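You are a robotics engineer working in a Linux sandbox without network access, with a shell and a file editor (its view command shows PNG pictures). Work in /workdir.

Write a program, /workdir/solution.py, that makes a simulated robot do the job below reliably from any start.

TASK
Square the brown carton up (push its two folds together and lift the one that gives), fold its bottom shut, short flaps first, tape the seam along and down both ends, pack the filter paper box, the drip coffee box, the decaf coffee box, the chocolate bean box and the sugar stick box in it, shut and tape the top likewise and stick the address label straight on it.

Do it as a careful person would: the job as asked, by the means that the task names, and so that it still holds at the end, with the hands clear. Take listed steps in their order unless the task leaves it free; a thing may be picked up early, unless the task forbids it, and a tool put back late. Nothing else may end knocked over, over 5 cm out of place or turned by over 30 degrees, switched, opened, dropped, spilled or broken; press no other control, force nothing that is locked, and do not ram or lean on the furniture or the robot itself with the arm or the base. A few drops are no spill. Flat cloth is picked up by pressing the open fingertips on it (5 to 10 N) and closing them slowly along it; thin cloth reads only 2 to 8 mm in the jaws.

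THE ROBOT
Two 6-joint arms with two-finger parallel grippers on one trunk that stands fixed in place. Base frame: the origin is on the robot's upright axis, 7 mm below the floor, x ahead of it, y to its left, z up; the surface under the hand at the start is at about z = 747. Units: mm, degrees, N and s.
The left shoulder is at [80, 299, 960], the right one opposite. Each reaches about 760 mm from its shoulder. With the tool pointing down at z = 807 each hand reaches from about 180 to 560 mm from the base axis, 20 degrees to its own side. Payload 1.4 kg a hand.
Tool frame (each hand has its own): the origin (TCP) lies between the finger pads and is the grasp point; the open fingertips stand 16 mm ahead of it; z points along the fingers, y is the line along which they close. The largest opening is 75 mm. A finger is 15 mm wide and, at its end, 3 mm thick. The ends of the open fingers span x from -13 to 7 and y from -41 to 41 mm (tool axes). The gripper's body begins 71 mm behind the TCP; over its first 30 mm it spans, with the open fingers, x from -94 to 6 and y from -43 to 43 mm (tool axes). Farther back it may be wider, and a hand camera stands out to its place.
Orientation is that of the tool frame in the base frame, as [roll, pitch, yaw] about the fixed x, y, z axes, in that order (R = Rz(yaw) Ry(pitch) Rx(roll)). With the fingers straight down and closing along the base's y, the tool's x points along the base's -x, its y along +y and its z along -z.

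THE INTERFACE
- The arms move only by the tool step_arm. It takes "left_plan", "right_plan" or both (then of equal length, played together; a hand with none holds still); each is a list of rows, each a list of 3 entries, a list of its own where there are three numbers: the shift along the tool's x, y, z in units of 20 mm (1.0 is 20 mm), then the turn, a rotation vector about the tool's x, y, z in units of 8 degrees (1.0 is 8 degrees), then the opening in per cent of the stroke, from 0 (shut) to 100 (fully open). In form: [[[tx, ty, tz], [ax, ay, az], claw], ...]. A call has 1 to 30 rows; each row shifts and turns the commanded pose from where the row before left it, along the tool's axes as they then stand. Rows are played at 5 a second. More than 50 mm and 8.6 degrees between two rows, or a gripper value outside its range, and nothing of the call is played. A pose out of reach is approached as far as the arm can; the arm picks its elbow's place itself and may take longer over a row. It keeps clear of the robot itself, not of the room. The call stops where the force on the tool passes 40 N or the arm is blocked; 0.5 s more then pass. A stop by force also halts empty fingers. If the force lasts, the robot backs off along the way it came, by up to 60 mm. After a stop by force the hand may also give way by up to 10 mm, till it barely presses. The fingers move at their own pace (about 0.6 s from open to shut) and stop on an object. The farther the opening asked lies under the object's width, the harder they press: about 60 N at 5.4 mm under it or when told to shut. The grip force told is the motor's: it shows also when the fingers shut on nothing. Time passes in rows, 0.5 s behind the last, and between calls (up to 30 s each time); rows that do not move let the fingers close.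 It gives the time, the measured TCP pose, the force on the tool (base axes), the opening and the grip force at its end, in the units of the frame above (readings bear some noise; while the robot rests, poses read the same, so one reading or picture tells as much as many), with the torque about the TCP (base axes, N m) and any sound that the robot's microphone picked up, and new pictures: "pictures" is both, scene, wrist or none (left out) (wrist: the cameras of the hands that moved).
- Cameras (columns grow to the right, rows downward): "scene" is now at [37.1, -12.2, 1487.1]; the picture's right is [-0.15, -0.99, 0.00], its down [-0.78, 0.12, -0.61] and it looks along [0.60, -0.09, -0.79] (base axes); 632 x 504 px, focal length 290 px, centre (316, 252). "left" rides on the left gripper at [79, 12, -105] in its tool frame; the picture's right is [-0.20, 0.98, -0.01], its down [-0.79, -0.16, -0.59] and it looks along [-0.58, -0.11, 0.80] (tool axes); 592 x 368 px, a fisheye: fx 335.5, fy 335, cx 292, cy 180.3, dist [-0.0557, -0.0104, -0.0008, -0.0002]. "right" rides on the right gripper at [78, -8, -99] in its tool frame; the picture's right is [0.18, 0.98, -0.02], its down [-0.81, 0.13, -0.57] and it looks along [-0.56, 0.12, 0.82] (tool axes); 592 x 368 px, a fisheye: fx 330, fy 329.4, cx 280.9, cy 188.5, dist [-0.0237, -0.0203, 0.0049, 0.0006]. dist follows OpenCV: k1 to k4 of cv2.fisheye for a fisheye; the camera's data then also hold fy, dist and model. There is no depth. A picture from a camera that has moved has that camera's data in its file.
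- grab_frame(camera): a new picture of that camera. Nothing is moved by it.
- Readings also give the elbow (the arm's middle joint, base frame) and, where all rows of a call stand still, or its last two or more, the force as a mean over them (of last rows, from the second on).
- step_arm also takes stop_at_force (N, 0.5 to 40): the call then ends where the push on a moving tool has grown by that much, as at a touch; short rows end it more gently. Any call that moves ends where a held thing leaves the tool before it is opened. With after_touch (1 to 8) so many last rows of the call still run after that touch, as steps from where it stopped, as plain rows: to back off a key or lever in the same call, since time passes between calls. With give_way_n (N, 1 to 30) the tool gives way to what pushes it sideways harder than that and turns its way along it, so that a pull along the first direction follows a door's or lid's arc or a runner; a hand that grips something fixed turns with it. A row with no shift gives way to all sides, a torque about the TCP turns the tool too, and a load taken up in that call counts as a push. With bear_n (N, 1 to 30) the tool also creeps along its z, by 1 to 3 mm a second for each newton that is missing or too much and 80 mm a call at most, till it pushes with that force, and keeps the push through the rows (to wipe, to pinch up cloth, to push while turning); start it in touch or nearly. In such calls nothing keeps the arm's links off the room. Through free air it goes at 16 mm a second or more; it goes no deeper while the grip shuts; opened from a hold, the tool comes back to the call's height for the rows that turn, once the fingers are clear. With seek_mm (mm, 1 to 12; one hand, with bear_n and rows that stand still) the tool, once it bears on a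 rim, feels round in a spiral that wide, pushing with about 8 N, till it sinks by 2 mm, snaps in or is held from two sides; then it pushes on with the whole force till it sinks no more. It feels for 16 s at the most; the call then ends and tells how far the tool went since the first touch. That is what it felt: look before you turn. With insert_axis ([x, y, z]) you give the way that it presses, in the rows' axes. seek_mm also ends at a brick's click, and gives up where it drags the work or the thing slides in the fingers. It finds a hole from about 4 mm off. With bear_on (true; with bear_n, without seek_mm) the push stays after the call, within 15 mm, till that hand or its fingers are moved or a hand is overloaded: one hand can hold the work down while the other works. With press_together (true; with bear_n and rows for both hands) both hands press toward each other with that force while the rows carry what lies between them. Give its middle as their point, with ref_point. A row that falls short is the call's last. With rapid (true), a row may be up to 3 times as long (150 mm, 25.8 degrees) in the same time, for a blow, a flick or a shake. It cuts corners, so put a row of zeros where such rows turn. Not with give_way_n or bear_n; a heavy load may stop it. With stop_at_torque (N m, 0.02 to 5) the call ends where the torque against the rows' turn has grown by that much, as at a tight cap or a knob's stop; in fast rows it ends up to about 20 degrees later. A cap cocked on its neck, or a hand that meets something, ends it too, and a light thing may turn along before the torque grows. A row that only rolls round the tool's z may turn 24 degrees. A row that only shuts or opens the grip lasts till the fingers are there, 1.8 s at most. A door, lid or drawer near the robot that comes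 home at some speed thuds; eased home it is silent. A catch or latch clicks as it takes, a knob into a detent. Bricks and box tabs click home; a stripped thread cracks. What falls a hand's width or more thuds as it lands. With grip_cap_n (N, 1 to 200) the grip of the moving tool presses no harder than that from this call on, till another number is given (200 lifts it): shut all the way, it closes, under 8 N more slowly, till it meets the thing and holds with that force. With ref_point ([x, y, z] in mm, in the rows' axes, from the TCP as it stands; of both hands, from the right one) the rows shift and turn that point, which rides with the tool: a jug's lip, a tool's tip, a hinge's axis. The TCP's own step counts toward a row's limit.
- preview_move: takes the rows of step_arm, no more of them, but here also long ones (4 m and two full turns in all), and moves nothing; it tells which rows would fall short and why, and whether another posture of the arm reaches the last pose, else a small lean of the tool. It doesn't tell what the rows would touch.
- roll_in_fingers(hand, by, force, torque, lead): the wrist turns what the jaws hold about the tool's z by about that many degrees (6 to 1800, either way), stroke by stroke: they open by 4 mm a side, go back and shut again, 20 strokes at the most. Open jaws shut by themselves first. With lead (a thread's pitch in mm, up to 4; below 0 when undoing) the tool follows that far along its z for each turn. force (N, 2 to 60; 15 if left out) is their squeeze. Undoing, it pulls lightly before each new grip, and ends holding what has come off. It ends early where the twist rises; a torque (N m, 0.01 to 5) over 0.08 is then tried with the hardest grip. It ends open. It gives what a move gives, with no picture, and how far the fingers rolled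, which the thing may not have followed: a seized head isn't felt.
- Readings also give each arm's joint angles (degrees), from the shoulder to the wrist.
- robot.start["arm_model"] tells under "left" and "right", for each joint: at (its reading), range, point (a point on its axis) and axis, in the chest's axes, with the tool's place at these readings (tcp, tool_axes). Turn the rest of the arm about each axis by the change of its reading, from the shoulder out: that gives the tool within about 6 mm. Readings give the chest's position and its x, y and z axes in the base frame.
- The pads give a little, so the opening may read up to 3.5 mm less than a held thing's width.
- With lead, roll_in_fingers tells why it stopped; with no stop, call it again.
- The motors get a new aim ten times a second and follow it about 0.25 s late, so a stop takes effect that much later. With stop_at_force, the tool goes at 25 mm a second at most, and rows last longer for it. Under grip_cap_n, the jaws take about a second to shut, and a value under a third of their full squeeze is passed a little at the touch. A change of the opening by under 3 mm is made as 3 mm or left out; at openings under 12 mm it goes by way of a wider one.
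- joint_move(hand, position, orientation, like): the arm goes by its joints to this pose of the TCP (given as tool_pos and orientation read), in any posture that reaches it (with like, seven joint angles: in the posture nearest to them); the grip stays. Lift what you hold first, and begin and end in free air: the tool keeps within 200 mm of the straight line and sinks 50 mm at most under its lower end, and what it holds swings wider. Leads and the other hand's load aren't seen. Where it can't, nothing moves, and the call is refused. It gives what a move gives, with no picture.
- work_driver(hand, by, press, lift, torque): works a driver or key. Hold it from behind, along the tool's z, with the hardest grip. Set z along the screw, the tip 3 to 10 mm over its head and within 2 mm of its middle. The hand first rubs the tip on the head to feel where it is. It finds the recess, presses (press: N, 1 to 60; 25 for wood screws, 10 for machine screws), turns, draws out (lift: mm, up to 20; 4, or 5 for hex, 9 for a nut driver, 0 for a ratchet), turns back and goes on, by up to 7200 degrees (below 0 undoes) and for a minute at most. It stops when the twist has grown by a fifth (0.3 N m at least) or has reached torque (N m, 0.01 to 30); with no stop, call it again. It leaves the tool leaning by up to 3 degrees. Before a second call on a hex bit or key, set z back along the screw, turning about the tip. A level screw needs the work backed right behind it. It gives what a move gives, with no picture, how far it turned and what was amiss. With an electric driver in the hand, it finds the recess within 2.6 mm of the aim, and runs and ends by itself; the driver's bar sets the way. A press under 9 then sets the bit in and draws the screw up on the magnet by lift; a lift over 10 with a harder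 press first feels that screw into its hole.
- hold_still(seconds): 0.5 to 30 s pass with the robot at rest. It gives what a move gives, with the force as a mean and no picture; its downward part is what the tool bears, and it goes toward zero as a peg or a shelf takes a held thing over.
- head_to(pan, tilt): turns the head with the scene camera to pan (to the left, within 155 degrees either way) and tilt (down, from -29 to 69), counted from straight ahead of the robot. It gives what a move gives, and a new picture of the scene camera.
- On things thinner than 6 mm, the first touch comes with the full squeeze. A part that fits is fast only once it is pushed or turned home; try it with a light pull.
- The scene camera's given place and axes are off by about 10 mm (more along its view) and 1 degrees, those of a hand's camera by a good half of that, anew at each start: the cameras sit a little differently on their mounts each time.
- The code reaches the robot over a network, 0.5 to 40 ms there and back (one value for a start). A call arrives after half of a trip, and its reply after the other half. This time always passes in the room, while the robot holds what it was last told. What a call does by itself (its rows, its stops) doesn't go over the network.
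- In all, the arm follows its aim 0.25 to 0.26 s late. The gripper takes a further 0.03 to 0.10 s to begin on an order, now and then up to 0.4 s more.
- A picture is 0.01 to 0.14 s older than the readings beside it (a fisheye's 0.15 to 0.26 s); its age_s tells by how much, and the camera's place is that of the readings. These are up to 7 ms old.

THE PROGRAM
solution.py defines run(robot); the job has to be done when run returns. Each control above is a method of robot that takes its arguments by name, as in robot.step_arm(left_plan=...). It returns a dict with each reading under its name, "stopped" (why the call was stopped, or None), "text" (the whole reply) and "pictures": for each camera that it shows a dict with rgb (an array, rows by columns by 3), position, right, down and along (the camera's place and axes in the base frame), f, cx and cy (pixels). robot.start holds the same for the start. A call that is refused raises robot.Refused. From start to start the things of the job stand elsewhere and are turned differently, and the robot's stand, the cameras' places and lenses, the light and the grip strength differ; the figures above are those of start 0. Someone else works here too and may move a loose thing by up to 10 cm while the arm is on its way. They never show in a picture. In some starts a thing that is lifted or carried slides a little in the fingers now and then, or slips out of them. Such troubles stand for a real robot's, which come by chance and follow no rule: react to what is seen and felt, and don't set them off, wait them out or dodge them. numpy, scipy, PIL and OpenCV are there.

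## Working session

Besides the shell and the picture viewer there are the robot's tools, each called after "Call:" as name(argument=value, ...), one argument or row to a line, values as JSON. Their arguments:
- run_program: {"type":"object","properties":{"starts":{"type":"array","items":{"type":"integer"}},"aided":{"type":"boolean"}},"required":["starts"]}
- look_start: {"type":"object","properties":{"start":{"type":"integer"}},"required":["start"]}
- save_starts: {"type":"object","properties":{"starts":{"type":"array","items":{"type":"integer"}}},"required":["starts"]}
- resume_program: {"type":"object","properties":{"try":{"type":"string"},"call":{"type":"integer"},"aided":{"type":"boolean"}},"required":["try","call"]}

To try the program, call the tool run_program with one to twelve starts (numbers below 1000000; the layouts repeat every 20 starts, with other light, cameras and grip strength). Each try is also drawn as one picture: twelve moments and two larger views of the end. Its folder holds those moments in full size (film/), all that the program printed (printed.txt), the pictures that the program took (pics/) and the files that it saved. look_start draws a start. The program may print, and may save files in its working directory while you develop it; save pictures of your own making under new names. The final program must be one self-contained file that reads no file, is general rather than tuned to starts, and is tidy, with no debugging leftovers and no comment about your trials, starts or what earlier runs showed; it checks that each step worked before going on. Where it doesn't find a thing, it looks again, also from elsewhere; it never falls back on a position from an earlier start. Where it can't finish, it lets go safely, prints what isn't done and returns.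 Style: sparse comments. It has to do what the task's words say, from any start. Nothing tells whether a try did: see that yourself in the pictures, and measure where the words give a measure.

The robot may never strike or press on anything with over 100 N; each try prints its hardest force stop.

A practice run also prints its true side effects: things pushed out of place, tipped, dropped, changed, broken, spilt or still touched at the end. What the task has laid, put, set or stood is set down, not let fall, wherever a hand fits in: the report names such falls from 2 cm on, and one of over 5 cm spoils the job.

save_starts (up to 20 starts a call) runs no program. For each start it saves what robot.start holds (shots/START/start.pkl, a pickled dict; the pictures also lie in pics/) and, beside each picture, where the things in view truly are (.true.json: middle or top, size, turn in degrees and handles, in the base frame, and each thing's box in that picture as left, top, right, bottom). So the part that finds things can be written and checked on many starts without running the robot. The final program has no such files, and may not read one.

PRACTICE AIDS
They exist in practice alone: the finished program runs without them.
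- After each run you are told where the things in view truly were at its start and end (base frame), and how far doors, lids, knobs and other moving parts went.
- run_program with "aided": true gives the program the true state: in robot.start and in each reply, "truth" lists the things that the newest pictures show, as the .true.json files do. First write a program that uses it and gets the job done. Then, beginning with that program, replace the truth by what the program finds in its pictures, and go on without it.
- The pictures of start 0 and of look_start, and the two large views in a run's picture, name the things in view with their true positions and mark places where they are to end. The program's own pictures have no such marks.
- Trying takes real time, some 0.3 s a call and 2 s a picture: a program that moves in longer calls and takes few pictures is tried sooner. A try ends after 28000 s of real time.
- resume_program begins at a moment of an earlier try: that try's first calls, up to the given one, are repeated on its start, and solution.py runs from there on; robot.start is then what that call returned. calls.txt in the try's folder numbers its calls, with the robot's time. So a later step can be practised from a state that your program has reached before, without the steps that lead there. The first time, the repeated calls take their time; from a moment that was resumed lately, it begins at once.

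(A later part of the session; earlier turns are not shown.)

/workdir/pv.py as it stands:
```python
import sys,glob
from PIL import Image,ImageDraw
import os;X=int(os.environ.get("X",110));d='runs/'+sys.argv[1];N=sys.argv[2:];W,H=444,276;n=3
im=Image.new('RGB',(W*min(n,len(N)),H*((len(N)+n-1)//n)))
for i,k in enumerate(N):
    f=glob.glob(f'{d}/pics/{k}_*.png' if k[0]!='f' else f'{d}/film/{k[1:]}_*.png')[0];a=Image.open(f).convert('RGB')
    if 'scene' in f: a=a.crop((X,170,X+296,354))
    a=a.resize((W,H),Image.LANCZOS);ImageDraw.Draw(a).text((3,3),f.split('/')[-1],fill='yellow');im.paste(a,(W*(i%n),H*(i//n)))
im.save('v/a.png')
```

```bash
cd /workdir && cat src/plan.py; cat src/things.py
```

```text
NOTHING = np.zeros((0, 4))


class Block:
    def __init__(self, T, size):
        self.T, self.size = T, np.asarray(size, float)

    def corners(self):
        return apply(self.T, (np.indices((2, 2, 2)).reshape(3, 8).T - 0.5) * self.size)

    def balls(self, step=35):
        grid = np.meshgrid(*[np.linspace(-s / 2, s / 2, 2 + int(s / step)) for s in self.size])
        return np.c_[apply(self.T, np.reshape(grid, (3, -1)).T), np.zeros(grid[0].size)]


class Solids:
    """Blocks and balls to keep clear of."""

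    def __init__(self, blocks, balls=NOTHING):
        self.blocks, self.balls = list(blocks), balls
        self.axes = np.hstack([np.zeros((3, 0))] + [b.T[:3, :3] for b in blocks])
        self.middle = np.ravel([b.T[:3, 3] @ b.T[:3, :3] for b in blocks])
        self.half = np.ravel([b.size / 2 for b in blocks])

    def gaps(self, balls):
        near = np.full(len(balls), 1e3)
        if self.blocks:
            d = (np.abs(balls[:, :3] @ self.axes - self.middle) - self.half).reshape(len(balls), -1, 3)
            near = (np.sqrt((np.maximum(d, 0) ** 2).sum(2)) + np.minimum(d.max(2), 0)).min(1)
        if len(self.balls):
            near = np.minimum(near, (cdist(balls[:, :3], self.balls[:, :3]) - self.balls[:, 3]).min(1))
        return near - balls[:, 3]

    def room(self, balls):
        return self.gaps(balls).min()


FINGER = np.array([[5, -14, 2], [-2, -14, 2], [5, -5, 2.5], [-9, -5, 2.5], [4, 5, 3], [-19, 5, 3], [3, 20, 4],
                   [-14, 20, 4], [-32, 20, 4], [0, 38, 7], [-25, 38, 7], [-50, 40, 7], [-6, 58, 13], [-30, 58, 13],
                   [-58, 58, 13], [-85, 61, 12]], float)
PALM = np.array([[x, y, -79, 11] for x in (-4, -44, -84) for y in (-33, 0, 33)]
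                + [[-44, 0, -z, 31] for z in (105, 135, 166)]
                + [[-83, 0, -100, 14], [15, 0, -122, 9], [50, 0, -122, 9], [87, 0, -114, 24]], float)
EYE, PLATE = vec(40, 0, 1485), Block(pose((-60, 0, 880)), (420, 820, 24))
TRUNK = [Block(PLATE.T, PLATE.size + (38, 28, 36)), Block(pose((-20, 0, 1200)), (80, 80, 700)), Block(pose((-60, 0, 700)), (446, 820, 360))]


def moved(T, balls):
    return np.column_stack([apply(T, balls[:, :3]), balls[:, 3]])


def hand_balls(width):
    """Balls that fill a hand, from the fingertips back."""
    x, h, r = np.repeat(FINGER, 2, axis=0).T
    return np.vstack([np.c_[x, np.resize([1, -1], len(x)) * (width / 2 + r), -h, r], PALM])


def arm_balls(hand, q, tool_balls, whole=False):
    shoulder, elbow, wrist, knuckle, T = chain(hand, q)
    plane = rz(-side(hand) * q[0])
    motor = knuckle + 0.15 * (wrist - knuckle) - np.outer((52, 76), plane @ ry(q[1] + q[2] + q[3])[:, 0])
    fore = wrist + np.outer((0, 0.2, 0.4, 0.6, 0.8), elbow - 60 * plane @ ry(q[1] + q[2])[:, 0] - wrist)
    upper = elbow + np.outer((0, 0.25, 0.5, 0.72, 0.94, 1.15), shoulder - elbow)
    links = np.column_stack([np.vstack([motor, fore, upper]), (34, 34, 38, 35, 35, 44, 48, 50, 44, 44, 46, 46, 46)])
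    return np.vstack([moved(T, tool_balls), links if whole else links[:-3]])


def ease(hand, T, tool_balls, solids):
    """How far (mm) a pose is from the joints' limits, from the solids and from the arm's own root."""
    q, margin = solve_arm(hand, T)
    if margin < 0:
        return margin - 100
    balls = arm_balls(hand, q, tool_balls, whole=True)
    return min(3 * margin, solids.room(balls[:-3]), Solids([], balls[-6:]).room(balls[:len(tool_balls)]))


def search(score, low, high, enough=np.inf, samples=300, seeds=()):
    """The best score within the bounds, and where: random samples, then hill climbing from the best."""
    dice = np.random.default_rng(0)
    low, high = np.array(low, float), np.array(high, float)
    starts = [np.array(s, float) for s in seeds] + list(dice.uniform(low, high, (samples, len(low))))
    found = []
    for best, v in sorted(((score(v), v) for v in starts), key=lambda o: -o[0])[:4]:
        for step in 0.15 * np.geomspace(1, 0.05, 40 * len(low)):
            if best >= enough:
                return best, v
            u = np.clip(v + dice.normal(0, step * (high - low)) * (dice.random(len(low)) < 0.6), low, high)
            value = score(u)
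            if value > best:
                best, v = value, u
        found.append((best, v))
    return max(found, key=lambda o: o[0])


def best_of(options, score, enough):
    """The first option that scores enough, else the best one."""
    tried = []
    for option in options:
        tried.append((score(option), option))
        if tried[-1][0] >= enough:
            break
    return max(tried, key=lambda o: o[0])[1]


def within_reach(hand, poses):
    """The first pose, moved toward the second as far as the arm needs."""
    return best_of([blend(*poses, s) for s in np.linspace(0, 1, 5)], lambda T: solve_arm(hand, T)[1], -1)


def route(hand, a, b, tool_balls, solids, margin=25):
    """Joint-space way from a to b that keeps clear; near its ends it may be as tight as they are."""
    ends = [(chain(hand, q)[-1], solids.room(arm_balls(hand, q, tool_balls)) - 2) for q in (a, b)]
    weights = vec(1.3, 1.3, 1, 0.8, 0.7, 0.6)

    def free(p, q):
        n = 2 + int(np.abs((q - p) * weights).max() / 2.5)
        for s in sorted(np.linspace(0, 1, n), key=lambda s: abs(s - 0.5)):
            T = chain(hand, p + s * (q - p))[-1]
            need = min([margin] + [c + 0.15 * np.dot(gap(T, E), (1, 2)) for E, c in ends])
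            balls = arm_balls(hand, p + s * (q - p), tool_balls, whole=True)
            if solids.room(balls[:-3]) < need or Solids([], balls[-6:]).room(balls[:len(tool_balls)]) < 0:
                return False
        return True

    if free(a, b):
        return [b]
    for lift, share in itertools.product((5, 30, 60, 100), (0.5, 0.3, 0.7, 0.1, 0.9)):
        T, places = chain(hand, a + share * (b - a))[-1], np.array([E[:3, 3] for E, _ in ends])
        q, slack = solve_arm(hand, pose((*(1 - share, share) @ places[:, :2], places[:, 2].max() + lift), T[:3, :3]))
        if slack > 3 and free(a, q) and free(q, b):
            return [q, b]
    dice = np.random.default_rng(0)
    low, high = np.maximum(LIMITS[:, 0], (-70, -45, 30, -80, 0, -118)) + 4, LIMITS[:, 1] - 4
    trees = [[[a]], [[b]]]
    for attempt in range(900):
        near, far = trees[attempt % 2], trees[1 - attempt % 2]
        stem = near[dice.integers(len(near)) if attempt > 20 else 0]
        q = stem[-1] + dice.choice((0.3, 1, 1)) * (dice.uniform(0, 0.5) * (far[0][0] - stem[-1])
                                                   + dice.normal((0, -6, -4, 0, 0, 0), 12))
        if dice.random() < 0.35:
            q = solve_arm(hand, raised(chain(hand, stem[-1])[-1] @ nudge(dice.normal(0, 6, 6)), dice.uniform(10, 150)))[0]
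        q = np.clip(q, low, high)
        if not free(stem[-1], q):
            continue
        near.append(stem + [q])
        for twig in sorted(far, key=lambda t: np.linalg.norm((t[-1] - q) * weights))[:2]:
            if free(q, twig[-1]):
                way = (near[-1] + twig[::-1])[::-1 if attempt % 2 else 1]
                short, i = [], 0
                while i < len(way) - 1:
                    i = next(j for j in range(len(way) - 1, i, -1) if j == i + 1 or free(way[i], way[j]))
                    short.append(way[i])
                return short
    return route(hand, a, b, tool_balls, solids, margin / 2.3) if margin > 5 else []


def tip(p, R):
    """The tool pose that has the fingertips at p."""
    return pose(p, R) @ pose((0, 0, -16))


def raised(T, z):
    return pose((0, 0, z)) @ T


def slant(bearing, tilt, spin):
    """Tool axes: fingers down, the camera turned by spin from the robot's side, then tipped toward a bearing."""
    return rz(bearing) @ ry(-tilt) @ rz(spin - bearing) @ DOWN


def heading(T):
    return math.degrees(math.atan2(T[1, 0], T[0, 0]))


class Cell(Rig):
    """The robot among the things that it knows of."""

    def __init__(self, robot):
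        super().__init__(robot)
        self.table, self.edges = None, None
        self.blocks = {"trunk": TRUNK}
        self.held = {h: NOTHING for h in HANDS}
        self.holding, self.span = {h: None for h in HANDS}, {}
        self.flat = self.carton = self.card_light = self.gun_home = self.label = None
        self.gun_grip = self.label_grip = self.taken_at = self.doubted = self.lost_over_carton = None
        self.packed, self.creased, self.taped = [], [False, False], [False, False]
        self.retrying = self.loosened = self.label_laid = self.gun_out = False

    def solids(self, *skip, beside=None):
        blocks = [b for name, group in self.blocks.items() if name not in skip for b in group]
        if beside is None:
            return Solids(blocks)
        h = other(beside)
        balls = arm_balls(h, solve_arm(h, self.at(h))[0], self.tool_balls(h), whole=True)
        told = moved(FOOTING[beside], self.told_balls(h, Goal(self.aim(h), push=self.arms[h].push[:3])))
        return Solids(blocks, np.vstack([balls + (0, 0, 0, 8), told + (0, 0, 0, 15)]))

    def told_balls(self, hand, goal):
        """Where the robot's own guard against collisions takes the arm to be."""
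        return moved(inv(FOOTING[hand]), arm_balls(hand, self.arms[hand].strained(goal), PALM, whole=True))

    def apart(self, stage, balls=PALM):
        """The room between the two arms at these goals."""
        left, right = (arm_balls(h, solve_arm(h, stage[h].T)[0], balls, whole=True) for h in HANDS)
        told = [self.told_balls(h, stage[h]) for h in HANDS]
        return min(1.5 * Solids([], left).room(right), Solids([], told[0]).room(told[1]) - 25)

    def inland(self, points):
        """How far these points lie inside the table's edges."""
        return -(points[..., :2] @ self.edges[:, :2].T + self.edges[:, 2]).max(-1)

    def tool_balls(self, hand, width=0):
        return np.vstack([hand_balls(max(self.opening(hand), width)), self.held[hand]])

    def hold(self, hand, name=None, balls=NOTHING, weight=0.0, middle=(0, 0, 0)):
        self.holding[hand], self.held[hand], self.arms[hand].load = name, balls, (weight, np.array(middle, float))
        self.span[hand] = self.opening(hand)

    def way(self, hand, T, width=0):
        self.arms[hand].motor_angles(T)
        return route(hand, solve_arm(hand, self.aim(hand))[0], solve_arm(hand, T)[0], self.tool_balls(hand, width),
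                     self.solids(beside=hand))

    def travel(self, hand, T, width=None, speed=200, **kw):
        way = self.way(hand, T, width or 0)
        if not way:
            raise Trouble("the %s arm finds no free way" % hand)
        return self.move({hand: [Goal(chain(hand, q)[-1], width) for q in way]}, joints=True, speed=speed, **kw)

    def back_off(self, hand):
        self.go(hand, within_reach(hand, [self.aim(hand) @ pose((0, 0, -60)), self.aim(hand)]), speed=60)

    def rest(self, *hands):
        """Parks the empty hands; one that is hemmed in lets the other go first."""
        homes = [(h, chain(h, vec(*PARK))[-1]) for h in hands or HANDS if not self.holding[h]]
        homes = [(h, T) for h, T in homes if gap(T, self.aim(h))[0] > 15]
        if len(homes) == 2 and not self.way(*homes[0]):
            homes.reverse()
        for h, T in homes:
            try:
                self.travel(h, T)
            except Trouble:
                self.back_off(h)
                raise
            self.resync(h)


LONG, WIDE, HIGH, FLAP, BOARD = 227.0, 157.0, 101.0, 76.0, 3.5


class Carton:
    """The squared carton. place: on the table under its middle, y along it; turns: quarter rolls about y;
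    flaps: how far the short and long ones are folded, at the bottom and at the top."""

    def __init__(self, place, turns=0, flaps=None, shear=0.0):
        self.place, self.turns, self.shear = place, turns, shear
        self.flaps = np.array([[90 * (turns > 1)] * 2, [0, 0]] if flaps is None else flaps, float)

    def at(self, place, turns=0):
        return Carton(place, self.turns + turns, self.flaps, self.shear)

    @property
    def ends(self):
        """How far it reaches along its own axis, at the bottom and at the top."""
        return vec(-1, 1) * (HIGH / 2 + np.maximum(FLAP * np.cos(np.radians(self.flaps.min(1))), BOARD))

    @property
    def height(self):
        return (WIDE / 2, HIGH / 2 + FLAP, WIDE / 2, HIGH / 2 + 2)[self.turns]

    @property
    def body(self):
        return self.place @ pose((0, 0, self.height), ry(90 * self.turns + 90))

    @property
    def rim(self):
        return pose(self.body[:3, 3] + (0, 0, HIGH / 2 + 1), self.place[:3, :3])

    @property
    def block(self):
        low, high = self.ends
        return Block(self.body @ pose((0, 0, (low + high) / 2)), (WIDE + 2, LONG + 6, high - low))

    def hinge(self, bearing):
        """The frame of the flap's hinge that lies this way from the middle: x outward, z up."""
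        reach, drop = ((WIDE - BOARD) / 2, 0) if bearing % 180 == 0 else ((LONG - BOARD) / 2, 4)
        return self.rim @ pose(rz(bearing) @ vec(reach, 0, -drop), rz(bearing))

    def shaft(self):
        """All that lies outside the open carton's walls and upright flaps."""
        return [Block(self.hinge(a) @ pose((150 - BOARD / 2, 0, FLAP - 100)), (300, 800, 200)) for a in (0, 90, 180, 270)]

    def parts(self):
        corners = Block(np.eye(4), (WIDE, LONG, HIGH)).corners()
        parts = [corners]
        for end, angles in zip((-1, 1), np.radians(self.flaps)):
            for axis, angle in zip((1, 0), angles):
                for s in (-1, 1):
                    edge = corners[(corners[:, 2] * end > 0) & (corners[:, axis] * s > 0)]
                    parts.append(np.vstack([edge, edge + FLAP * (end * math.cos(angle) * UP - s * math.sin(angle) * np.eye(3)[axis])]))
        skewed = self.body.copy()
        skewed[:3, 0] = skewed[:3, :3] @ rz(self.shear)[:, 0]
        return [apply(skewed, p) for p in parts]

    def lid(self):
        """The faces that look upward."""
        parts, end = self.parts(), self.turns // 2
        if self.turns % 2:
            return parts[3 + 4 * end:5 + 4 * end] * int(self.flaps[end, 1] > 40)
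        corners = np.vstack(parts)
        return [corners[corners[:, 2] > corners[:, 2].max() - 5]]


ROLLER, ROLLER_RADIUS = vec(140, -47, 0), 12.0
GUN_WEIGHT, GUN_MIDDLE = 4.6, vec(18, -3, -5)
GUN_BALLS = np.array([[x, -18, 0, 18] for x in range(-140, -20, 25)]
                     + [[31 + 35 * math.cos(a), 12 + 35 * math.sin(a), 0, 32] for a in np.arange(0, 6.28, 0.8)]
                     + [[110, -30, 0, 28], [140, -47, 15, 14], [140, -47, -15, 14]], float)
GUN_PLATE = np.array([[x, y, -28] for x, y in ((-42, 23), (70, 23), (146, -50), (138, -56), (-41, -34))], float)
# How it can lie on the table: hub up, plate up, and three ways on edge.
GUN_RESTS = [pose((0, 0, z), ry(pitch) @ rx(roll))
             for z, pitch, roll in ((29, 0, 0), (29, 0, 180), (86, 48, -90), (52, -23, -90), (41, -5, 90))]


def gun_blocks(G):
    parts = ((-90, -18, -5), (135, 24, 40)), ((31, 8, 0), (112, 112, 58)), ((115, -35, 0), (80, 50, 58))
    return [Block(G @ pose(middle), size) for middle, size in parts]


BOXES = {"filter paper box": vec(100, 55, 28), "drip coffee box": vec(95, 52, 40), "decaf coffee box": vec(95, 52, 40),
         "chocolate bean box": vec(75, 48, 34), "sugar stick box": vec(85, 40, 30)}
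WAYS_UP = np.array([(0, 1, 2), (0, 2, 1), (1, 2, 0)])
LABEL, FEEDER = vec(100, 76, 0), vec(118, 120, 75)
RING = np.array([[math.cos(a), math.sin(a), 0] for a in np.linspace(0, 2 * math.pi, 24, endpoint=False)])


def gun_parts(G, view):
    """The red handle, the red face of the hub that shows in this view, and the roll."""
    face = math.copysign(27, apply(inv(G), view.T[:3, 3])[2])
    roll = np.vstack([55 * RING + (32, 11, z) for z in (-25, 25)])
    return [Block(G @ pose((-88, -18, 0)), (129, 18.5, 27)).corners(), apply(G, 35.5 * RING + (32, 11, face)), apply(G, roll)]


def gun_screen(G, view):
    rim = np.vstack(np.linspace(GUN_PLATE, np.roll(GUN_PLATE, 1, 0), 6))
    return [apply(G, rim)] * int(apply(inv(G), view.T[:3, 3])[2] < -30)


def flat_block(flat):
    return Block(flat @ pose((0, -75, 5)), (253, 372, 10))


def sheet_block(foot):
    return Block(foot @ pose((0, 0, 0), ry(28)) @ pose((2, 0, 148)), (4, 420, 297))


def feeder_blocks(label):
    return [Block(label @ pose((33, 0, -FEEDER[2] / 2)), FEEDER), Block(label, LABEL + (0, 0, 4))]
```

```bash
cd /workdir && sed -n 1,175p src/tape.py
```

```text
GUN_GRIPS = {"right": pose((-47, -18, 0), ry(-15) @ DOWN), "left": pose((-74, -18, 0), ry(-7))}
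STEADY = 14.0
MEETING = pose((335, -12, 1190), rz(1) @ ry(14) @ rx(81))


def hold_gun(cell, hand, grip, name="gun"):
    cell.gun_grip = grip
    cell.hold(hand, name, moved(inv(grip), GUN_BALLS), GUN_WEIGHT, apply(inv(grip), GUN_MIDDLE))


def grip_gun(cell, hand, grip):
    cell.settle(hand)
    cell.grip(hand, 0, grip_cap_n=200)
    cell.dry_width = 22 + 7 * abs(grip[2, 1])
    if abs(cell.opening(hand) - 22 - 7 * abs(grip[2, 1])) > 5:
        note('opening', cell.opening(hand))
        cell.grip(hand, np.clip(cell.opening(hand) + 15, 50, STROKE))
        cell.back_off(hand)
        raise Trouble("the %s hand missed the tape gun's handle" % hand)


def drawn_back(T, by):
    return raised(T, by) if T[2, 2] < -0.8 else T @ pose((0, 0, -by))


def about_handle(angle):
    return pose((0, -18, 0), rx(angle)) @ pose((0, 18, 0))


def gun_ease(cell, hand, G, grip, cant=0):
    """A hand that leans to the side by cant tips the gun so far as it shuts on the handle."""
    balls, solids, T = hand_balls(45), cell.solids("gun", "table"), G @ about_handle(cant) @ grip
    plate = Solids([Block(G @ pose((0, -5, -28)), (96, 58, 3))]).room(moved(T, np.vstack([hand_balls(55), hand_balls(22)])))
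    near = min(plate - 3, Solids(cell.blocks["table"]).room(moved(T, balls)), Solids(gun_blocks(G)[1:]).room(moved(T, balls)) + 7)
    return min(15, ease(hand, T, balls, solids), ease(hand, drawn_back(T, 70), balls, solids), 10 + 3 * near) - abs(cant) / 5


def pick_gun(cell, hand, G, grip, cant, name="gun"):
    cell.travel(hand, drawn_back(G @ about_handle(cant) @ grip, 70), 45 + 10 * abs(grip[2, 1]), dwell=1)
    view = cell.look(hand)
    found = find_handle_in(cell, view, G) if cell.gun_out else find_gun_in(cell, view, G)
    there = alike(G, found, 35 if cell.gun_out else 12)
    confirm(cell, "tape gun", G, there)
    note('  gun hover', found is not None and (inv(G) @ found)[:3, 3].round())
    T = cell.taken_at = within_reach(hand, [A @ about_handle(cant) @ grip for A in (found if there else G, G)])
    cell.move({hand: [within_reach(hand, [drawn_back(T, 45), cell.aim(hand)]), T]}, speed=60)
    grip_gun(cell, hand, grip)
    hold_gun(cell, hand, grip, name)
    cell.gun_out = True
    del cell.blocks["gun"]
    cell.go(hand, best_of([raised(T, z) for z in (100, 70, 40)], lambda A: solve_arm(hand, A)[1], 1), speed=60)


def shift_gun(cell, G):
    """Takes a fallen gun by the upper side of its handle, and lays it flat where a hand can take it in its usual way."""
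    upper, others, plans = max((rx(a) for a in range(0, 360, 90)), key=lambda R: G[2, :3] @ R[:, 2]), cell.solids("gun", "table"), []
    outline = np.vstack([b.balls(70) for b in gun_blocks(np.eye(4))])
    low, high = (-110, -65, -1, -32, -35, 260, -450, -200), (-52, 65, 1, 32, 35, 640, 500, 200)

    def grip(v):
        return pose((v[0], -18, 0), upper @ ry(v[1]) @ rz(180 * (v[2] > 0)) @ DOWN)

    def laid(v, flat):
        L = spot(cell, *v[5:]) @ flat @ about_handle(v[4])
        return raised(L, cell.table - moved(L, outline)[:, 2].min())

    for hand, (taker, flat) in itertools.product(HANDS, zip(("right", "left"), GUN_RESTS)):
        def taking(v):
            return gun_ease(cell, hand, G, grip(v), v[3]) + (v[0] + 52) / 8

        def score(v):
            L, later = laid(v, flat), gun_ease(cell, taker, spot(cell, *v[5:]) @ flat, GUN_GRIPS[taker])
            room = min(others.room(moved(L, outline)) - 20, cell.inland(L[:3, 3]) - 70, 10 - abs(v[4]) / 8)
            return min(room, taking(v), *(gun_ease(cell, hand, raised(L, z), grip(v)) for z in (0, 50))) + (later + taking(v)) / 20

        value, first = search(taking, low[:4], high[:4], 14, 100)
        if value > -5 and upper[:, 2] @ flat[2, :3] > -0.5:
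            cant = 20 * np.cross(upper[:, 2], flat[2, :3])[0]
            places = itertools.product((340, 420, 500, 580), range(-350, 400, 100), range(-180, 180, 30))
            value, v = search(score, low, high, 11, 100, [(*first, cant, *place) for place in places])
            note('  gun plan', hand, taker, round(value), v.round())
            plans.append((value, hand, laid(v, flat), v))
    value, hand, L, v = max(plans, key=lambda plan: plan[0], default=[-99] * 4)
    if value < -12:
        raise Trouble("the tape gun lies where no hand can take it")
    pick_gun(cell, hand, G, grip(v), v[3], "fallen gun")
    set_gun_down(cell, hand, L, 50, 62)


def take_gun(cell):
    """Gets the gun into one of the hands, in that hand's usual way."""
    for _ in range(4):
        cell.rest()
        G = see_gun(cell)
        value, hand, cant = max((gun_ease(cell, h, G, GUN_GRIPS[h], a), h, a) for h in HANDS for a in (0, -10, 10, -20, 20))
        note('  gun', G[:3, 3].round(), round(heading(G)), G[2, :3].round(1), hand, round(value), cant)
        if value > -8:
            return pick_gun(cell, hand, G, GUN_GRIPS[hand], cant)
        shift_gun(cell, G)
    raise Trouble("the tape gun does not come to lie well")


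def pass_gun(cell, giver, taker):
    cell.travel(giver, MEETING @ cell.gun_grip, speed=120)
    cell.settle(giver)
    cell.travel(taker, MEETING @ GUN_GRIPS[taker] @ pose((0, 0, -75)), 45)
    G = see_held_gun(cell, giver)
    apart = side(taker) * (inv(G) @ cell.at(giver) - GUN_GRIPS[taker])[0, 3]
    grip = pose((side(taker) * min(0, apart - 23), 0, 0)) @ GUN_GRIPS[taker]
    cell.go(taker, G @ grip @ pose((0, 0, -45)), speed=100)
    cell.go(taker, G @ grip, speed=40)
    grip_gun(cell, taker, grip)
    cell.hold(giver)
    hold_gun(cell, taker, grip)
    cell.move({h: cell.aim(h) for h in HANDS}, dwell=1)
    cell.grip(giver, 45)
    cell.go(giver, pose(-70 * side(giver) * G[:3, 2]) @ cell.aim(giver), speed=60)
    hold_gun(cell, taker, inv(see_held_gun(cell, taker)) @ cell.at(taker))
    cell.rest(giver)


def set_gun_down(cell, hand, G, height, width):
    T = G @ cell.gun_grip
    cell.travel(hand, raised(T, height), speed=120)
    cell.go(hand, raised(T, 12), speed=60)
    cell.settle(hand)
    cell.move({hand: [T, Goal(T, push=-5 * UP, at=cell.arms[hand].load[1])]}, speed=30, dwell=2)
    cell.hold(hand)
    cell.go(hand, T)
    cell.grip(hand, width)
    cell.blocks["gun"] = gun_blocks(G)
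    cell.go(hand, drawn_back(T, 70), speed=80)


def return_gun(cell):
    homes = [cell.gun_home @ pose((x, 0, 0)) for x in (0, 10, 20, 30)]
    set_gun_down(cell, "right", best_of(homes, lambda G: ease("right", G @ cell.gun_grip, PALM, Solids(TRUNK)), 12), 90, 45)
    cell.gun_out = False


class Roller:
    """Leads the tape gun's roller over the carton; s runs along the seam from its middle, z up from the lid."""

    def __init__(self, cell, grip):
        self.cell, self.grip, self.seam = cell, grip, cell.carton.rim @ pose((0, 0, 0), rz(-90))
        self.nose = apply(inv(grip), ROLLER)
        self.drag, self.found, self.twist = np.zeros((3, 3))
        self.lag = self.aside = self.skew = 0.0

    def point(self, s, z, lean):
        """The wrist sags under the gun without reading so, which draws a low roller toward the robot."""
        return vec(s, self.aside + 7 * math.cos(math.radians(lean)), z)

    def tool(self, s, z, lean):
        R = rotv(self.twist) @ rz(np.interp(lean, (40, 60), (0, self.skew))) @ ry(lean) @ axes((0, 1, 0), x=-UP)
        return self.seam @ pose(self.point(s, z, lean), R) @ pose(-ROLLER) @ self.grip

    def goal(self, s, z, lean, push):
        return Goal(self.tool(s, z, lean), push=self.seam[:3, :3] @ push, at=self.nose)

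    def lead(self, s, z, lean, press=(0, 0, 0), within=4):
        """Presses as asked, wherever the board proves to be; the other ways it adds pull till the roller is there."""
        free, T = np.equal(press, 0), self.tool(s, z, lean)
        self.drag[self.drag * press < 0], self.found[free] = 0, 0
        J = jacobian("left", solve_arm("left", T)[0])
        J = self.seam[:3, :3].T @ (J[:3] + np.cross(J[3:].T, T[:3, :3] @ self.nose / 1000).T)
        give, ways = np.linalg.eigh((1000 * J / np.degrees(STIFFNESS) @ J.T)[np.ix_(free, free)])
        for _ in range(6):
            aim = self.point(s, z, lean) + self.found
            self.drag[~free], self.drag[free] = np.clip(self.drag[~free], -2, 2), ways @ np.clip(self.drag[free] @ ways, -4, 4)
            self.cell.move({"left": self.goal(aim[0], aim[2], lean, press + self.drag)}, speed=40, dwell=1)
            error = aim - apply(inv(self.seam) @ self.cell.at("left"), self.nose)
            note('>', round(s), round(z), *-error.round().astype(int), 'd', *self.drag.round(1), 'f', round(self.found.sum()), 'p', round(np.sum(press), 1), 'r', self.cell.heard.count('rip'))
```

```bash
cd /workdir && grep -n -E "pack|TROUBLE|shift|bstate" runs/101_start853/log.txt | cut -c1-220 | sed -n 1,60p; ls runs/101_start853/pics | grep -E "^(46|47|48|49)[0-9].*png"
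```

```text
462_left.png
472_scene.png
473_scene.png
478_left.png
486_scene.png
493_scene.png
494_scene.png
496_left.pnggrep: runs/101_start853/log.txt: No such file or directory
```

```bash
cd /workdir && cat src/rig.py
```

```text
class Trouble(Exception):
    pass


def reading(reply, hand):
    R = Rotation.from_euler("xyz", reply[hand + "_orientation"], degrees=True).as_matrix()
    return FOOTING[hand] @ pose(reply[hand + "_tool_pos"], R)


def gap(A, B):
    return np.linalg.norm(B[:3, 3] - A[:3, 3]), np.linalg.norm(logr(A[:3, :3].T @ B[:3, :3]))


def nudge(a):
    return pose(a[:3], rotv(a[3:6]))


DOWN = axes((0, 0, -1), x=(-1, 0, 0))
STIFFNESS = np.radians([80.0, 80.0, 80.0, 10.0, 10.0, 10.0])
FRICTION = vec(0.33, 0.85, 0.6, 0.55, 0.55, 0.6)
SAG = vec(0, 0.1, 0.02, 0.35, 0.4, 0.3)
BACKLASH = vec(0.17, 0.04, 0, 0.04, 0.07, 0.05)
STROKE = 75.0


def droop(hand, q):
    weight = vec(0, 0, -10)
    lever = chain(hand, q)[-1][:3, :3] @ vec(-0.035, 0, -0.1)
    return SAG * (jacobian(hand, q).T @ np.r_[weight, np.cross(lever, weight)])


class Arm:
    """One arm: its calibration, and what it was last told."""

    def __init__(self, hand, reply):
        self.hand = hand
        self.mount = inv(reading(reply, hand)) @ View(reply["pictures"][hand]).T
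        self.sent = reading(reply, hand)
        self.q = solve_arm(hand, self.sent)[0]
        self.heading = np.zeros(6)
        self.trim = np.zeros(6)
        self.push = np.zeros(6)
        self.load = (0.0, np.zeros(3))
        self.width = min(STROKE, reply[hand + "_opening"])

    def true_pose(self, q):
        return chain(self.hand, q + ZERO[self.hand] + droop(self.hand, q) - BACKLASH * self.heading)[-1]

    @property
    def aim(self):
        return chain(self.hand, self.q + ZERO[self.hand] + droop(self.hand, self.q))[-1]

    def motor_angles(self, T):
        q, margin = solve_arm(self.hand, T)
        if margin < -3:
            raise Trouble("the %s hand cannot reach %s" % (self.hand, T[:3, 3].round()))
        return q - ZERO[self.hand] - droop(self.hand, q)

    def strain(self, q, T, push):
        lift = self.load[0] * UP
        return jacobian(self.hand, q).T @ (push + np.r_[lift, np.cross(T[:3, :3] @ self.load[1] / 1000, lift)]) / STIFFNESS

    def strained(self, goal):
        q = solve_arm(self.hand, goal.T)[0]
        return q + self.strain(q, goal.T, goal.push) - ZERO[self.hand]

    def rows(self, T, width, push):
        """Rows toward true pose T, led so as to beat the joints' friction and to push as asked."""
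        q = self.motor_angles(T)
        self.heading = np.clip(self.heading + 5 * (q - self.q), -1, 1)
        self.trim *= np.exp(-np.abs(q - self.q) / 3)
        self.q, self.width, self.push = q, width, push
        lead = (FRICTION + BACKLASH) * self.heading + self.trim + self.strain(q, T, push)
        q = np.clip(q + lead, LIMITS[:, 0] + 0.3, LIMITS[:, 1] - 0.3)
        q[2] = max(q[2], FORE_BEND + 8)
        return chain(self.hand, q)[-1]


class Rig:
    def __init__(self, robot):
        self.robot = robot
        self.last = robot.start
        self.arms = {h: Arm(h, robot.start) for h in HANDS}
        self.head, self.gaze = np.eye(4), None
        self.white = {}
        self.heard = []

    def call(self, name, **kw):
        reply = getattr(self.robot, name)(**kw)
        for line in reply["text"].splitlines():
            if line.startswith("heard: "):
                self.heard += line[7:].split(", ")
        if "left_tool_pos" in reply:
            self.last = reply
        return reply

    def joints(self, hand):
        return solve_arm(hand, reading(self.last, hand))[0]

    def at(self, hand):
        return self.arms[hand].true_pose(self.joints(hand))

    def aim(self, hand):
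        return self.arms[hand].aim

    def opening(self, hand):
        return self.last[hand + "_opening"]

    def play(self, paths, **kw):
        """paths: for each hand a list of (true pose, opening in mm, wrench), all of one length."""
        goals = {h: [(self.arms[h].rows(*step), step[1]) for step in path] for h, path in paths.items()}
        marks = {h: [(self.arms[h].sent, None)] for h in paths}
        for i in range(len(next(iter(paths.values())))):
            spans = [gap(marks[h][-1][0], goals[h][i][0]) for h in paths]
            n = max(1, math.ceil(max(max(d / 49, a / 8.4) for d, a in spans)))
            for h in paths:
                A, (B, width) = marks[h][-1][0], goals[h][i]
                marks[h] += [(blend(A, B, (k + 1) / n), width) for k in range(n)]
        total = len(next(iter(marks.values()))) - 1
        size = math.ceil(total / math.ceil(total / 30))
        for first in range(0, total, size):
            plans = {}
            for h in paths:
                part = marks[h][first:first + size + 1]
                steps = [(inv(A) @ B, width) for (A, _), (B, width) in zip(part, part[1:])]
                plans[h + "_plan"] = [[(D[:3, 3] / 20).tolist(), (logr(D[:3, :3]) / 8).tolist(),
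                                       float(np.clip(100 * width / STROKE, 0, 100))] for D, width in steps]
                self.arms[h].sent = part[-1][0]
            try:
                reply = self.call("step_arm", **plans, **kw)
            except self.robot.Refused as refusal:
                reply = {"stopped": str(refusal)}
            if reply["stopped"] or "out of reach" in reply["text"]:
                for h in HANDS if reply["stopped"] else paths:
                    self.arms[h].sent = reading(self.last, h)
                    self.resync(h)
                if reply["stopped"] or max(map(float, re.findall(r"short by ([\d.]+) mm", reply["text"])), default=99) > 10:
                    for h in paths:
                        self.arms[h].q, self.arms[h].trim, self.arms[h].push = self.joints(h), np.zeros(6), np.zeros(6)
                    raise Trouble(reply["stopped"] or "an arm fell short of its goal")

    def resync(self, hand):
        """Makes the robot's commanded pose known again: it drifts over many rows, and a stop resets it for both arms."""
        now = reading(self.last, hand)
        try:
            self.call("joint_move", hand=hand, position=list(self.last[hand + "_tool_pos"]),
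                      orientation=list(self.last[hand + "_orientation"]), like=list(self.last[hand + "_joint angles"]))
            self.arms[hand].sent = now
        except self.robot.Refused as refusal:
            print("The %s arm keeps its last aim: %s" % (hand, refusal))

    def leg(self, hand, A, B, speed, joints):
        d, a = gap(A, B)
        n = max(1, math.ceil(max(5 * d / speed, a / min(7.5, max(2.5, speed / 12)))))
        if not joints:
            return n, lambda s: blend(A, B, s)
        qa, qb = solve_arm(hand, A)[0], solve_arm(hand, B)[0]
        return math.ceil(1.1 * n), lambda s: chain(hand, qa + s * (qb - qa))[-1]

    def move(self, goals, speed=150, joints=False, dwell=0, **kw):
        """goals: for each hand a list of Goal; the hands pass their goals together."""
        goals = {h: [g if isinstance(g, Goal) else Goal(g) for g in (G if isinstance(G, list) else [G])]
                 for h, G in goals.items()}
        now = {h: (self.aim(h), self.arms[h].width, self.arms[h].push) for h in goals}
        paths = {h: [] for h in goals}
        for i in range(max(map(len, goals.values()))):
            stage = {h: G[min(i, len(G) - 1)] for h, G in goals.items()}
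            pace = min([g.speed for g in stage.values() if g.speed] or [speed])
            for h, g in stage.items():
                self.arms[h].motor_angles(g.T)
            legs = {h: self.leg(h, now[h][0], g.T, pace, joints) for h, g in stage.items()}
            n = max([k for k, _ in legs.values()]
                    + [math.ceil(np.linalg.norm((g.push - now[h][2])[:3]) / 4) for h, g in stage.items()])
            for h, g in stage.items():
                _, width, push = now[h]
                width = width if g.width is None else g.width
                paths[h] += [(legs[h][1](s), width, push + s * (g.push - push)) for s in np.arange(1, n + 1) / n]
                now[h] = (g.T, width, g.push)
        for h, path in paths.items():
            path += path[-1:] * dwell
            for T, _, _ in path:
                if solve_arm(h, T)[1] < -3:
                    raise Trouble("the %s hand cannot pass %s" % (h, T[:3, 3].round()))
        return self.play(paths, **kw)

    def go(self, hand, T, width=None, push=None, **kw):
        return self.move({hand: Goal(T, width, push)}, **kw)

    def grip(self, hand, width, **kw):
        arm = self.arms[hand]
        return self.play({hand: [(arm.aim, width, arm.push)] * (8 if kw else 4)}, **kw)

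    def settle(self, *hands, within=1.2, tries=3):
        for _ in range(tries):
            off = [h for h in hands if gap(self.at(h), self.aim(h))[0] > within]
            if not off:
                break
            for h in off:
                arm = self.arms[h]
                error = arm.q + BACKLASH * arm.heading - self.joints(h)
                far = np.abs(error) > 0.1
                flip = far & (np.sign(error) * arm.heading < 0.9)
                arm.trim = np.clip(np.where(flip, 0, arm.trim + 0.8 * error * far), -2, 2)
                arm.heading = np.where(far, np.sign(error), arm.heading)
            self.play({h: [(self.aim(h), self.arms[h].width, self.arms[h].push)] for h in off})

    def look(self, camera="scene", gaze=(0, 56)):
        if camera == "scene" and gaze != self.gaze:
            self.call("head_to", pan=gaze[0], tilt=gaze[1])
            self.gaze = gaze
        view = View(self.call("grab_frame", camera=camera)["pictures"][camera])
        view.camera, view.white = camera, self.white.get(camera)
        if camera == "scene":
            view.given = view.T
            view.T = view.T @ self.head
        else:
            view.q, view.heading = self.joints(camera), self.arms[camera].heading.copy()
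            view.T = self.at(camera) @ self.arms[camera].mount
        view.hands = {h: (solve_arm(h, self.at(h))[0], self.opening(h)) for h in HANDS}
        return view


class Goal:
    """A true tool pose, an opening, and a force (base axes) to exert at a point (tool axes)."""

    def __init__(self, T, width=None, push=None, speed=None, at=(0, 0, 14)):
        self.T, self.width, self.speed = T, width, speed
        self.push = np.zeros(6) if push is None else np.r_[push, np.cross(T[:3, :3] @ at / 1000, push)]
```

```bash
cd /workdir && cat runs/101_start853/printed.txt; sed -n 470,500p runs/101_start853/calls.txt | cut -c1-250; grep -n "def confirm_carton" -A22 src/see.py; grep -n "^def confirm" -A14 src/see.py | head -80; python3 pv.py 101_start853 473 478 486 493
```

```text
Trouble: stopped in row 5 (left hand): the held thing left the tool; the commanded pose is now the measured one.
Trouble: the carton is not where it was.
Trouble: the chocolate bean box is not where it was.
Trouble: the sugar stick box does not go down into its place.
Trouble: the tape gun lies where no hand can take it.
Trouble: the tape gun lies where no hand can take it.
Trouble: the tape gun lies where no hand can take it.
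Trouble: the tape gun lies where no hand can take it.
Trouble: the tape gun lies where no hand can take it.
Trouble: the tape gun lies where no hand can take it.
Trouble: the tape gun lies where no hand can take it.
Not done: tape the top, stick the label on.
470 937.6 s step_arm
471 939.8 s step_arm
472 941.3 s step_arm
473 943.8 s step_arm
474 946.8 s step_arm
475 948.1 s step_arm
476 949.7 s step_arm
477 953.0 s step_arm
478 953.8 s joint_move
479 953.8 s grab_frame
480 961.5 s step_arm
481 962.2 s step_arm
482 962.9 s step_arm
483 963.7 s step_arm
484 963.7 s grab_frame
485 965.4 s step_arm
486 967.5 s step_arm
487 969.1 s step_arm
488 973.6 s step_arm
489 974.4 s step_arm
490 975.1 s step_arm
491 975.9 s step_arm
492 976.0 s grab_frame
493 982.6 s step_arm
494 983.9 s step_arm
495 986.3 s step_arm
496 988.8 s step_arm
497 994.6 s step_arm
498 995.9 s step_arm
499 998.7 s step_arm
500 1000.8 s step_arm
405:def confirm_carton(cell):
406-    if cell.carton is None:
407-        return confirm(cell, "carton", cell.flat, alike(cell.flat, find_flat_in(cell, cell.look())))
408-    found = find_carton_in(cell, cell.look())
409-    confirm(cell, "carton", cell.carton.place, alike(cell.carton.place, found and found.place))
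410-
411-
412-def box_weights(cell, view, name, box, margin):
413-    """For a box's whole outline, lit or in shadow, within the margin of its guessed place."""
414-    inside, around = (view.cover([Block(box.T, box.size + (m, m, 0)).corners()]) for m in (0, margin))
415-    sheet = view.cover([b.balls(60)[:, :3] for b in cell.blocks.get("sheet", []) if ahead(view, b)], 8)
416-    own, covered, unsure = coloured(view, name), hidden(cell, view), sheet & (name == "filter paper box")
417-    if name == "filter paper box":
418-        own = (np.abs(view.tint) < 0.22 + 0.1 * (view.light > 1.6)) & ((view.tint / view.white[2]).real < 0.15) & ~covered | own & inside
419-    parts = blobs(opened(own & (inside & ~unsure | around & ~sheet & (cell.inland(ground(cell, view)) > 20)), 3), inside.sum() / 40)
420-    body, glare = filled(view, parts and [cv2.convexHull(np.vstack(parts))]), inside & (view.light > 1.25)
421-    return np.select([opened(bare(view), 5) > 0, body, own & inside, covered, glare], [-1, 1, 0.2, 0, 0.05], -0.2)
422-
423-
424-def close_look(cell, name, point):
425-    """A picture from the nearer hand, with nothing between its camera and the point."""
426-    hand, solids = HANDS[int(point[1] < 0)], cell.solids(name)
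427-    bearing = math.degrees(math.atan2(*(point - foot(hand))[1::-1]))
389:def confirm(cell, name, place, seen_there):
390-    """The arms may hinder a last look, so a place that a clear look has since borne out is not doubted again."""
391-    if not seen_there and not alike(place, cell.doubted, 4):
392-        cell.doubted = place
393-        raise Trouble("the %s is not where it was" % name)
394-
395-
396-def set_carton(cell, carton):
397-    cell.carton, cell.blocks["carton"] = carton, [carton.block]
398-
399-
400-def see_carton(cell, rolls=(0,)):
401-    set_carton(cell, look_for(cell, "carton", find_carton_in, rolls))
402-    return cell.carton
403-
--
405:def confirm_carton(cell):
406-    if cell.carton is None:
407-        return confirm(cell, "carton", cell.flat, alike(cell.flat, find_flat_in(cell, cell.look())))
408-    found = find_carton_in(cell, cell.look())
409-    confirm(cell, "carton", cell.carton.place, alike(cell.carton.place, found and found.place))
410-
411-
412-def box_weights(cell, view, name, box, margin):
413-    """For a box's whole outline, lit or in shadow, within the margin of its guessed place."""
414-    inside, around = (view.cover([Block(box.T, box.size + (m, m, 0)).corners()]) for m in (0, margin))
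415-    sheet = view.cover([b.balls(60)[:, :3] for b in cell.blocks.get("sheet", []) if ahead(view, b)], 8)
416-    own, covered, unsure = coloured(view, name), hidden(cell, view), sheet & (name == "filter paper box")
417-    if name == "filter paper box":
418-        own = (np.abs(view.tint) < 0.22 + 0.1 * (view.light > 1.6)) & ((view.tint / view.white[2]).real < 0.15) & ~covered | own & inside
419-    parts = blobs(opened(own & (inside & ~unsure | around & ~sheet & (cell.inland(ground(cell, view)) > 20)), 3), inside.sum() / 40)
--
457:def confirm_box(cell, hand, name):
458-    """A last look from the hand, which also mends small errors in the box's turn and sideways place."""
459-    view, box = cell.look(hand), cell.blocks[name][0]
460-    v, quality, _ = match([(view, box_weights(cell, view, name, box, 50), lambda v: [lying(cell, v, box.size).corners()])],
461-                          (*box.T[:2, 3], heading(box.T)), (15, 15, 20), 20)
462-    error = inv(box.T) @ lying(cell, v, box.size).T
463-    note('  hover', error[:2, 3].round(), round(heading(error)), round(quality, 2))
464-    there = quality > 0.7 and np.all(np.abs((*error[:2, 3], heading(error))) < (27, 14, 22))
465-    confirm(cell, name, box.T, there)
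466-    if there:
467-        box.T = box.T @ pose((0, error[1, 3], 0), error[:3, :3])
468-    return box.T
469-
470-
471-def see_flat(cell):
```

View /workdir/v/a.png

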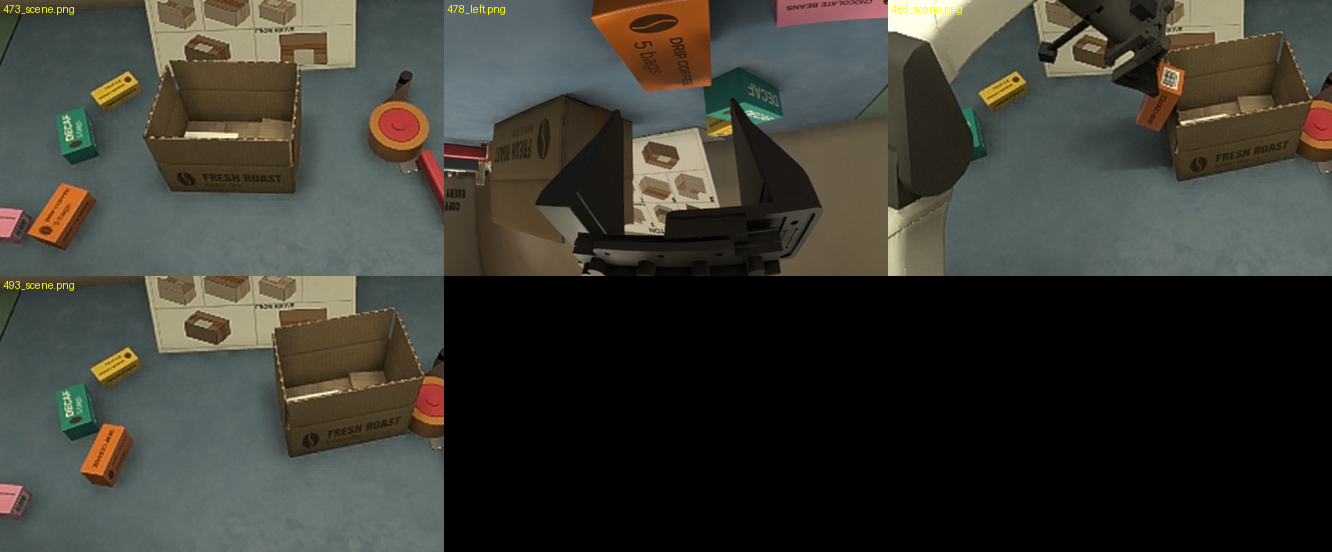

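```bash
cd /workdir && grep -h "^SQUEEZE" old/src_*/boxes.py old/solution_*.py | uniq -c; ls runs | tail -50 | tr '\n' ' '; echo; for r in 097_start833 096_start813 100_start845; do ls runs/$r | head -30 | tr '\n' ' '; echo; grep -E " pack |^pack" runs/$r/log.txt | cut -c1-150; done; cat vw.py; sed -n 1,60p exp/common.py
```

```text
     20 SQUEEZE = dict(zip(BOXES, (11, 20, 20, 20, 20)))
094_start806 094_start810 095_start810 096_start812 096_start813 096_start814 096_start815 096_start816 096_start817 096_start818 096_start819 096_start820 096_start822 096_start823 096_start824 097_start812 097_start814 097_start825 097_start826 097_start827 097_start828 097_start829 097_start830 097_start831 097_start832 097_start833 097_start834 098_start833 098_start835 098_start836 098_start837 098_start838 098_start839 098_start840 098_start841 098_start842 098_start843 098_start844 098_start845 099_start845 101_start846 101_start847 101_start848 101_start849 101_start850 101_start851 101_start852 101_start853 101_start854 101_start865 
calls.txt ck_s0.pkl ck_s1.pkl ck_v101.pkl ck_v103.pkl ck_v107.pkl ck_v109.pkl ck_v113.pkl ck_v114.pkl ck_v116.pkl ck_v118.pkl ck_v120.pkl ck_v122.pkl ck_v126.pkl ck_v128.pkl ck_v132.pkl ck_v133.pkl ck_v135.pkl ck_v137.pkl ck_v139.pkl ck_v141.pkl ck_v145.pkl ck_v147.pkl ck_v55.pkl ck_v56.pkl ck_v57.pkl ck_v59.pkl ck_v61.pkl ck_v63.pkl ck_v65.pkl 
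calls.txt ck_s0.pkl ck_s1.pkl ck_s10.pkl ck_s11.pkl ck_s2.pkl ck_s3.pkl ck_s4.pkl ck_s5.pkl ck_s6.pkl ck_s7.pkl ck_s8.pkl ck_s9.pkl ck_v110.pkl ck_v113.pkl ck_v121.pkl ck_v122.pkl ck_v123.pkl ck_v124.pkl ck_v125.pkl ck_v126.pkl ck_v127.pkl ck_v130.pkl ck_v153.pkl ck_v156.pkl ck_v159.pkl ck_v174.pkl ck_v177.pkl ck_v180.pkl ck_v192.pkl 
STEP 7 pack the boxes call 429 t 797 22:13 cpu 103
pack filter paper box 7 [39.  -6.9] 4
pack filter paper box 7 [39.   8.8] -26
pack filter paper box 7 [39.  -8.6] 7
pack drip coffee box 9 [14.5 40.7] 9
pack decaf coffee box 8 [12.7 39.6] 8
pack chocolate bean box 9 [  9.4 -16.8] 9
pack sugar stick box 11 [11.3 40.3] 11

# vw.py run_startS n1 n2 ... [z=zoom] [c=x,y,z] [s=w,h] [cols=] : checkpoint views with known blocks drawn
exec(open('/workdir/dev.py').read())
run=sys.argv[1];kw=dict(a.split('=') for a in sys.argv[2:] if '=' in a);ns=[int(a) for a in sys.argv[2:] if '=' not in a]
L=sorted(int(f.split('_v')[1][:-4]) for f in glob.glob(f'/workdir/runs/{run}/ck_v*.pkl'))
if not ns: print(*['%d%s'%(n,{'scene':''}.get(k:=from_ck(f'{run}/ck_v{n}').view.camera,k[0])) for n in L if n>=int(kw.get('from',0))])
ims=[]
for n in ns:
    n=min(L,key=lambda m:abs(m-n));c=from_ck(f'{run}/ck_v{n}');v=c.view;W=np.array(eval(kw.get('s','400,300')))
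    z=float(kw.get('z',1.6)) if v.camera=='scene' else W[0]/592
    P=v.project(vec(*eval(kw.get('c','470,150,800')))) if v.camera=='scene' else vec(296,184)
    if v.camera!='scene': z=-z
    A=np.array([[z,0,W[0]/2-z*P[0]],[0,z,W[1]/2-z*P[1]]])
    im=cv2.warpAffine((255*(v.rgb/255.)**0.75).astype(np.uint8),A,tuple(W),flags=cv2.INTER_CUBIC)
    if kw.get('draw','1')=='1':
        parts=[b.corners() for k,g in c.blocks.items() if k not in('trunk','table','carton') for b in g]+(c.carton.parts()[:1] if c.carton else [b.corners() for b in c.blocks.get('carton',[])])
        for p in parts:
            if apply(inv(v.T),p)[:,2].min()>20: cv2.polylines(im,[cv2.convexHull((v.project(p)*z+A[:,2]).round().astype(np.int32))],True,(0,255,0))
    cv2.putText(im,str(n),(3,12),0,.4,(255,255,0));ims.append(im)
if ims: tile(ims,int(kw.get('cols',3)))

import time, os, sys, json, pickle, re, traceback
np.set_printoptions(precision=1,suppress=True,linewidth=200)
START=int(re.search(r'start(\d+)',os.getcwd()).group(1)) if 'start' in os.getcwd() else -1
DRY='DRY' in os.environ
LOG=open('log.txt','w')
def note(*a):
    if DRY and str(a[0])=='>': return
    print(*a,file=LOG,flush=True)
KNOWN={}
def truth(r):
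    T={t['name']:t for t in r.get('truth',[])}
    KNOWN.update(T)
    return T
def cstate(r):
    T=truth(r);s=''
    if 'brown carton' in T: c=T['brown carton'];s+='C%s y%g t%g '%(np.array(c['centre']).astype(int),c['yaw'],c['tilt'])
    for n,t in sorted(T.items()):
        if 'now' in t and abs(t['now'])>2.5 and 'carton' in n and not n.endswith('t wall'): s+=''.join(w[0] for w in n.split()[2:])+'=%.0f '%t['now']
    return s
def show(R,tag,hands=HANDS):
    if DRY: return
    r=R.last
    s='%s t=%.0f '%(tag,r['time_s'])
    for h in ([hands] if isinstance(hands,str) else hands):
        s+='%s%s e%s F%s o%.0f '%(h[0],R.at(h)[:3,3].round().astype(int),(R.at(h)[:3,3]-R.aim(h)[:3,3]).round().astype(int),np.array(r[h+'_force']).round().astype(int),r[h+'_opening'])
    note(re.sub(r'\[ +','[',re.sub(r' +',' ',s)),cstate(R.call('grab_frame',camera='scene')))
_call=Rig.call
NCALL=[0]
def call(self,name,**kw):
    r=_call(self,name,**kw);NCALL[0]+=1;truth(r)
    if DRY: self.heard+=['rip','rip']
    extra=[l for l in r['text'].split('\n') if l and not re.match(r'(heard: (rip|, )+$|time_s|left_|right_|chest|head pan|left joints|right joints|stops so|stopped)',l) and 'mean' not in l and 'picture' not in l.lower()]
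    if (extra or r['stopped']) and name!='grab_frame': note('  !call',NCALL[0],(r['stopped'] or '')[:90],*[e.replace('approached as far as the arm can','')[:130] for e in extra])
    return r
Rig.call=call
_play=Rig.play
def play(self,paths,**kw):
    q={h:solve_arm(h,self.arms[h].sent)[0] for h in HANDS};m=999
    for i in range(0,len(next(iter(paths.values()))),2):
        for h,p in paths.items(): g=Goal(p[i][0]);g.push=p[i][2];q[h]=self.arms[h].strained(g)
        m=min(m,Solids([],moved(inv(FOOTING['left']),arm_balls('left',q['left'],PALM,True))).room(moved(inv(FOOTING['right']),arm_balls('right',q['right'],PALM,True))))
    j=min(solve_arm(h,T)[1] for h,p in paths.items() for T,_,_ in p)
    if j<0.5: note('  edge',round(j,1),*[f.name for f in traceback.extract_stack()[-5:-2]])
    if m<33: note('  tight',round(m),*['%s:%d'%(f.name,f.lineno) for f in traceback.extract_stack()[-5:-2]])
    return _play(self,paths,**kw)
Rig.play=play
def where(): return ' '.join('%s:%d'%(f.name,f.lineno) for f in traceback.extract_tb(sys.exc_info()[2])[1:5])
def away(robot): robot.head_to(pan=150,tilt=-20)
def flat_(o):
    if isinstance(o,dict): return {k:flat_(v) for k,v in o.items()}
    if isinstance(o,list): return [flat_(v) for v in o]
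    if type(o).__name__ in ('Cell','Arm','Block','Carton','View'): return ('@',type(o).__name__,flat_({k:v for k,v in o.__dict__.items() if k not in('robot','last','rgb')}))
    return o
def back_(o):
    if isinstance(o,dict): return {k:back_(v) for k,v in o.items()}
    if isinstance(o,list): return [back_(v) for v in o]
    if isinstance(o,tuple) and len(o)==3 and isinstance(o[0],str) and o[0]=='@':
        c=globals()[o[1]];x=c.__new__(c);x.__dict__.update(back_(o[2]));return x
    return ols: cannot access 'runs/100_start845': No such file or directory
grep: runs/100_start845/log.txt: No such file or directory
```

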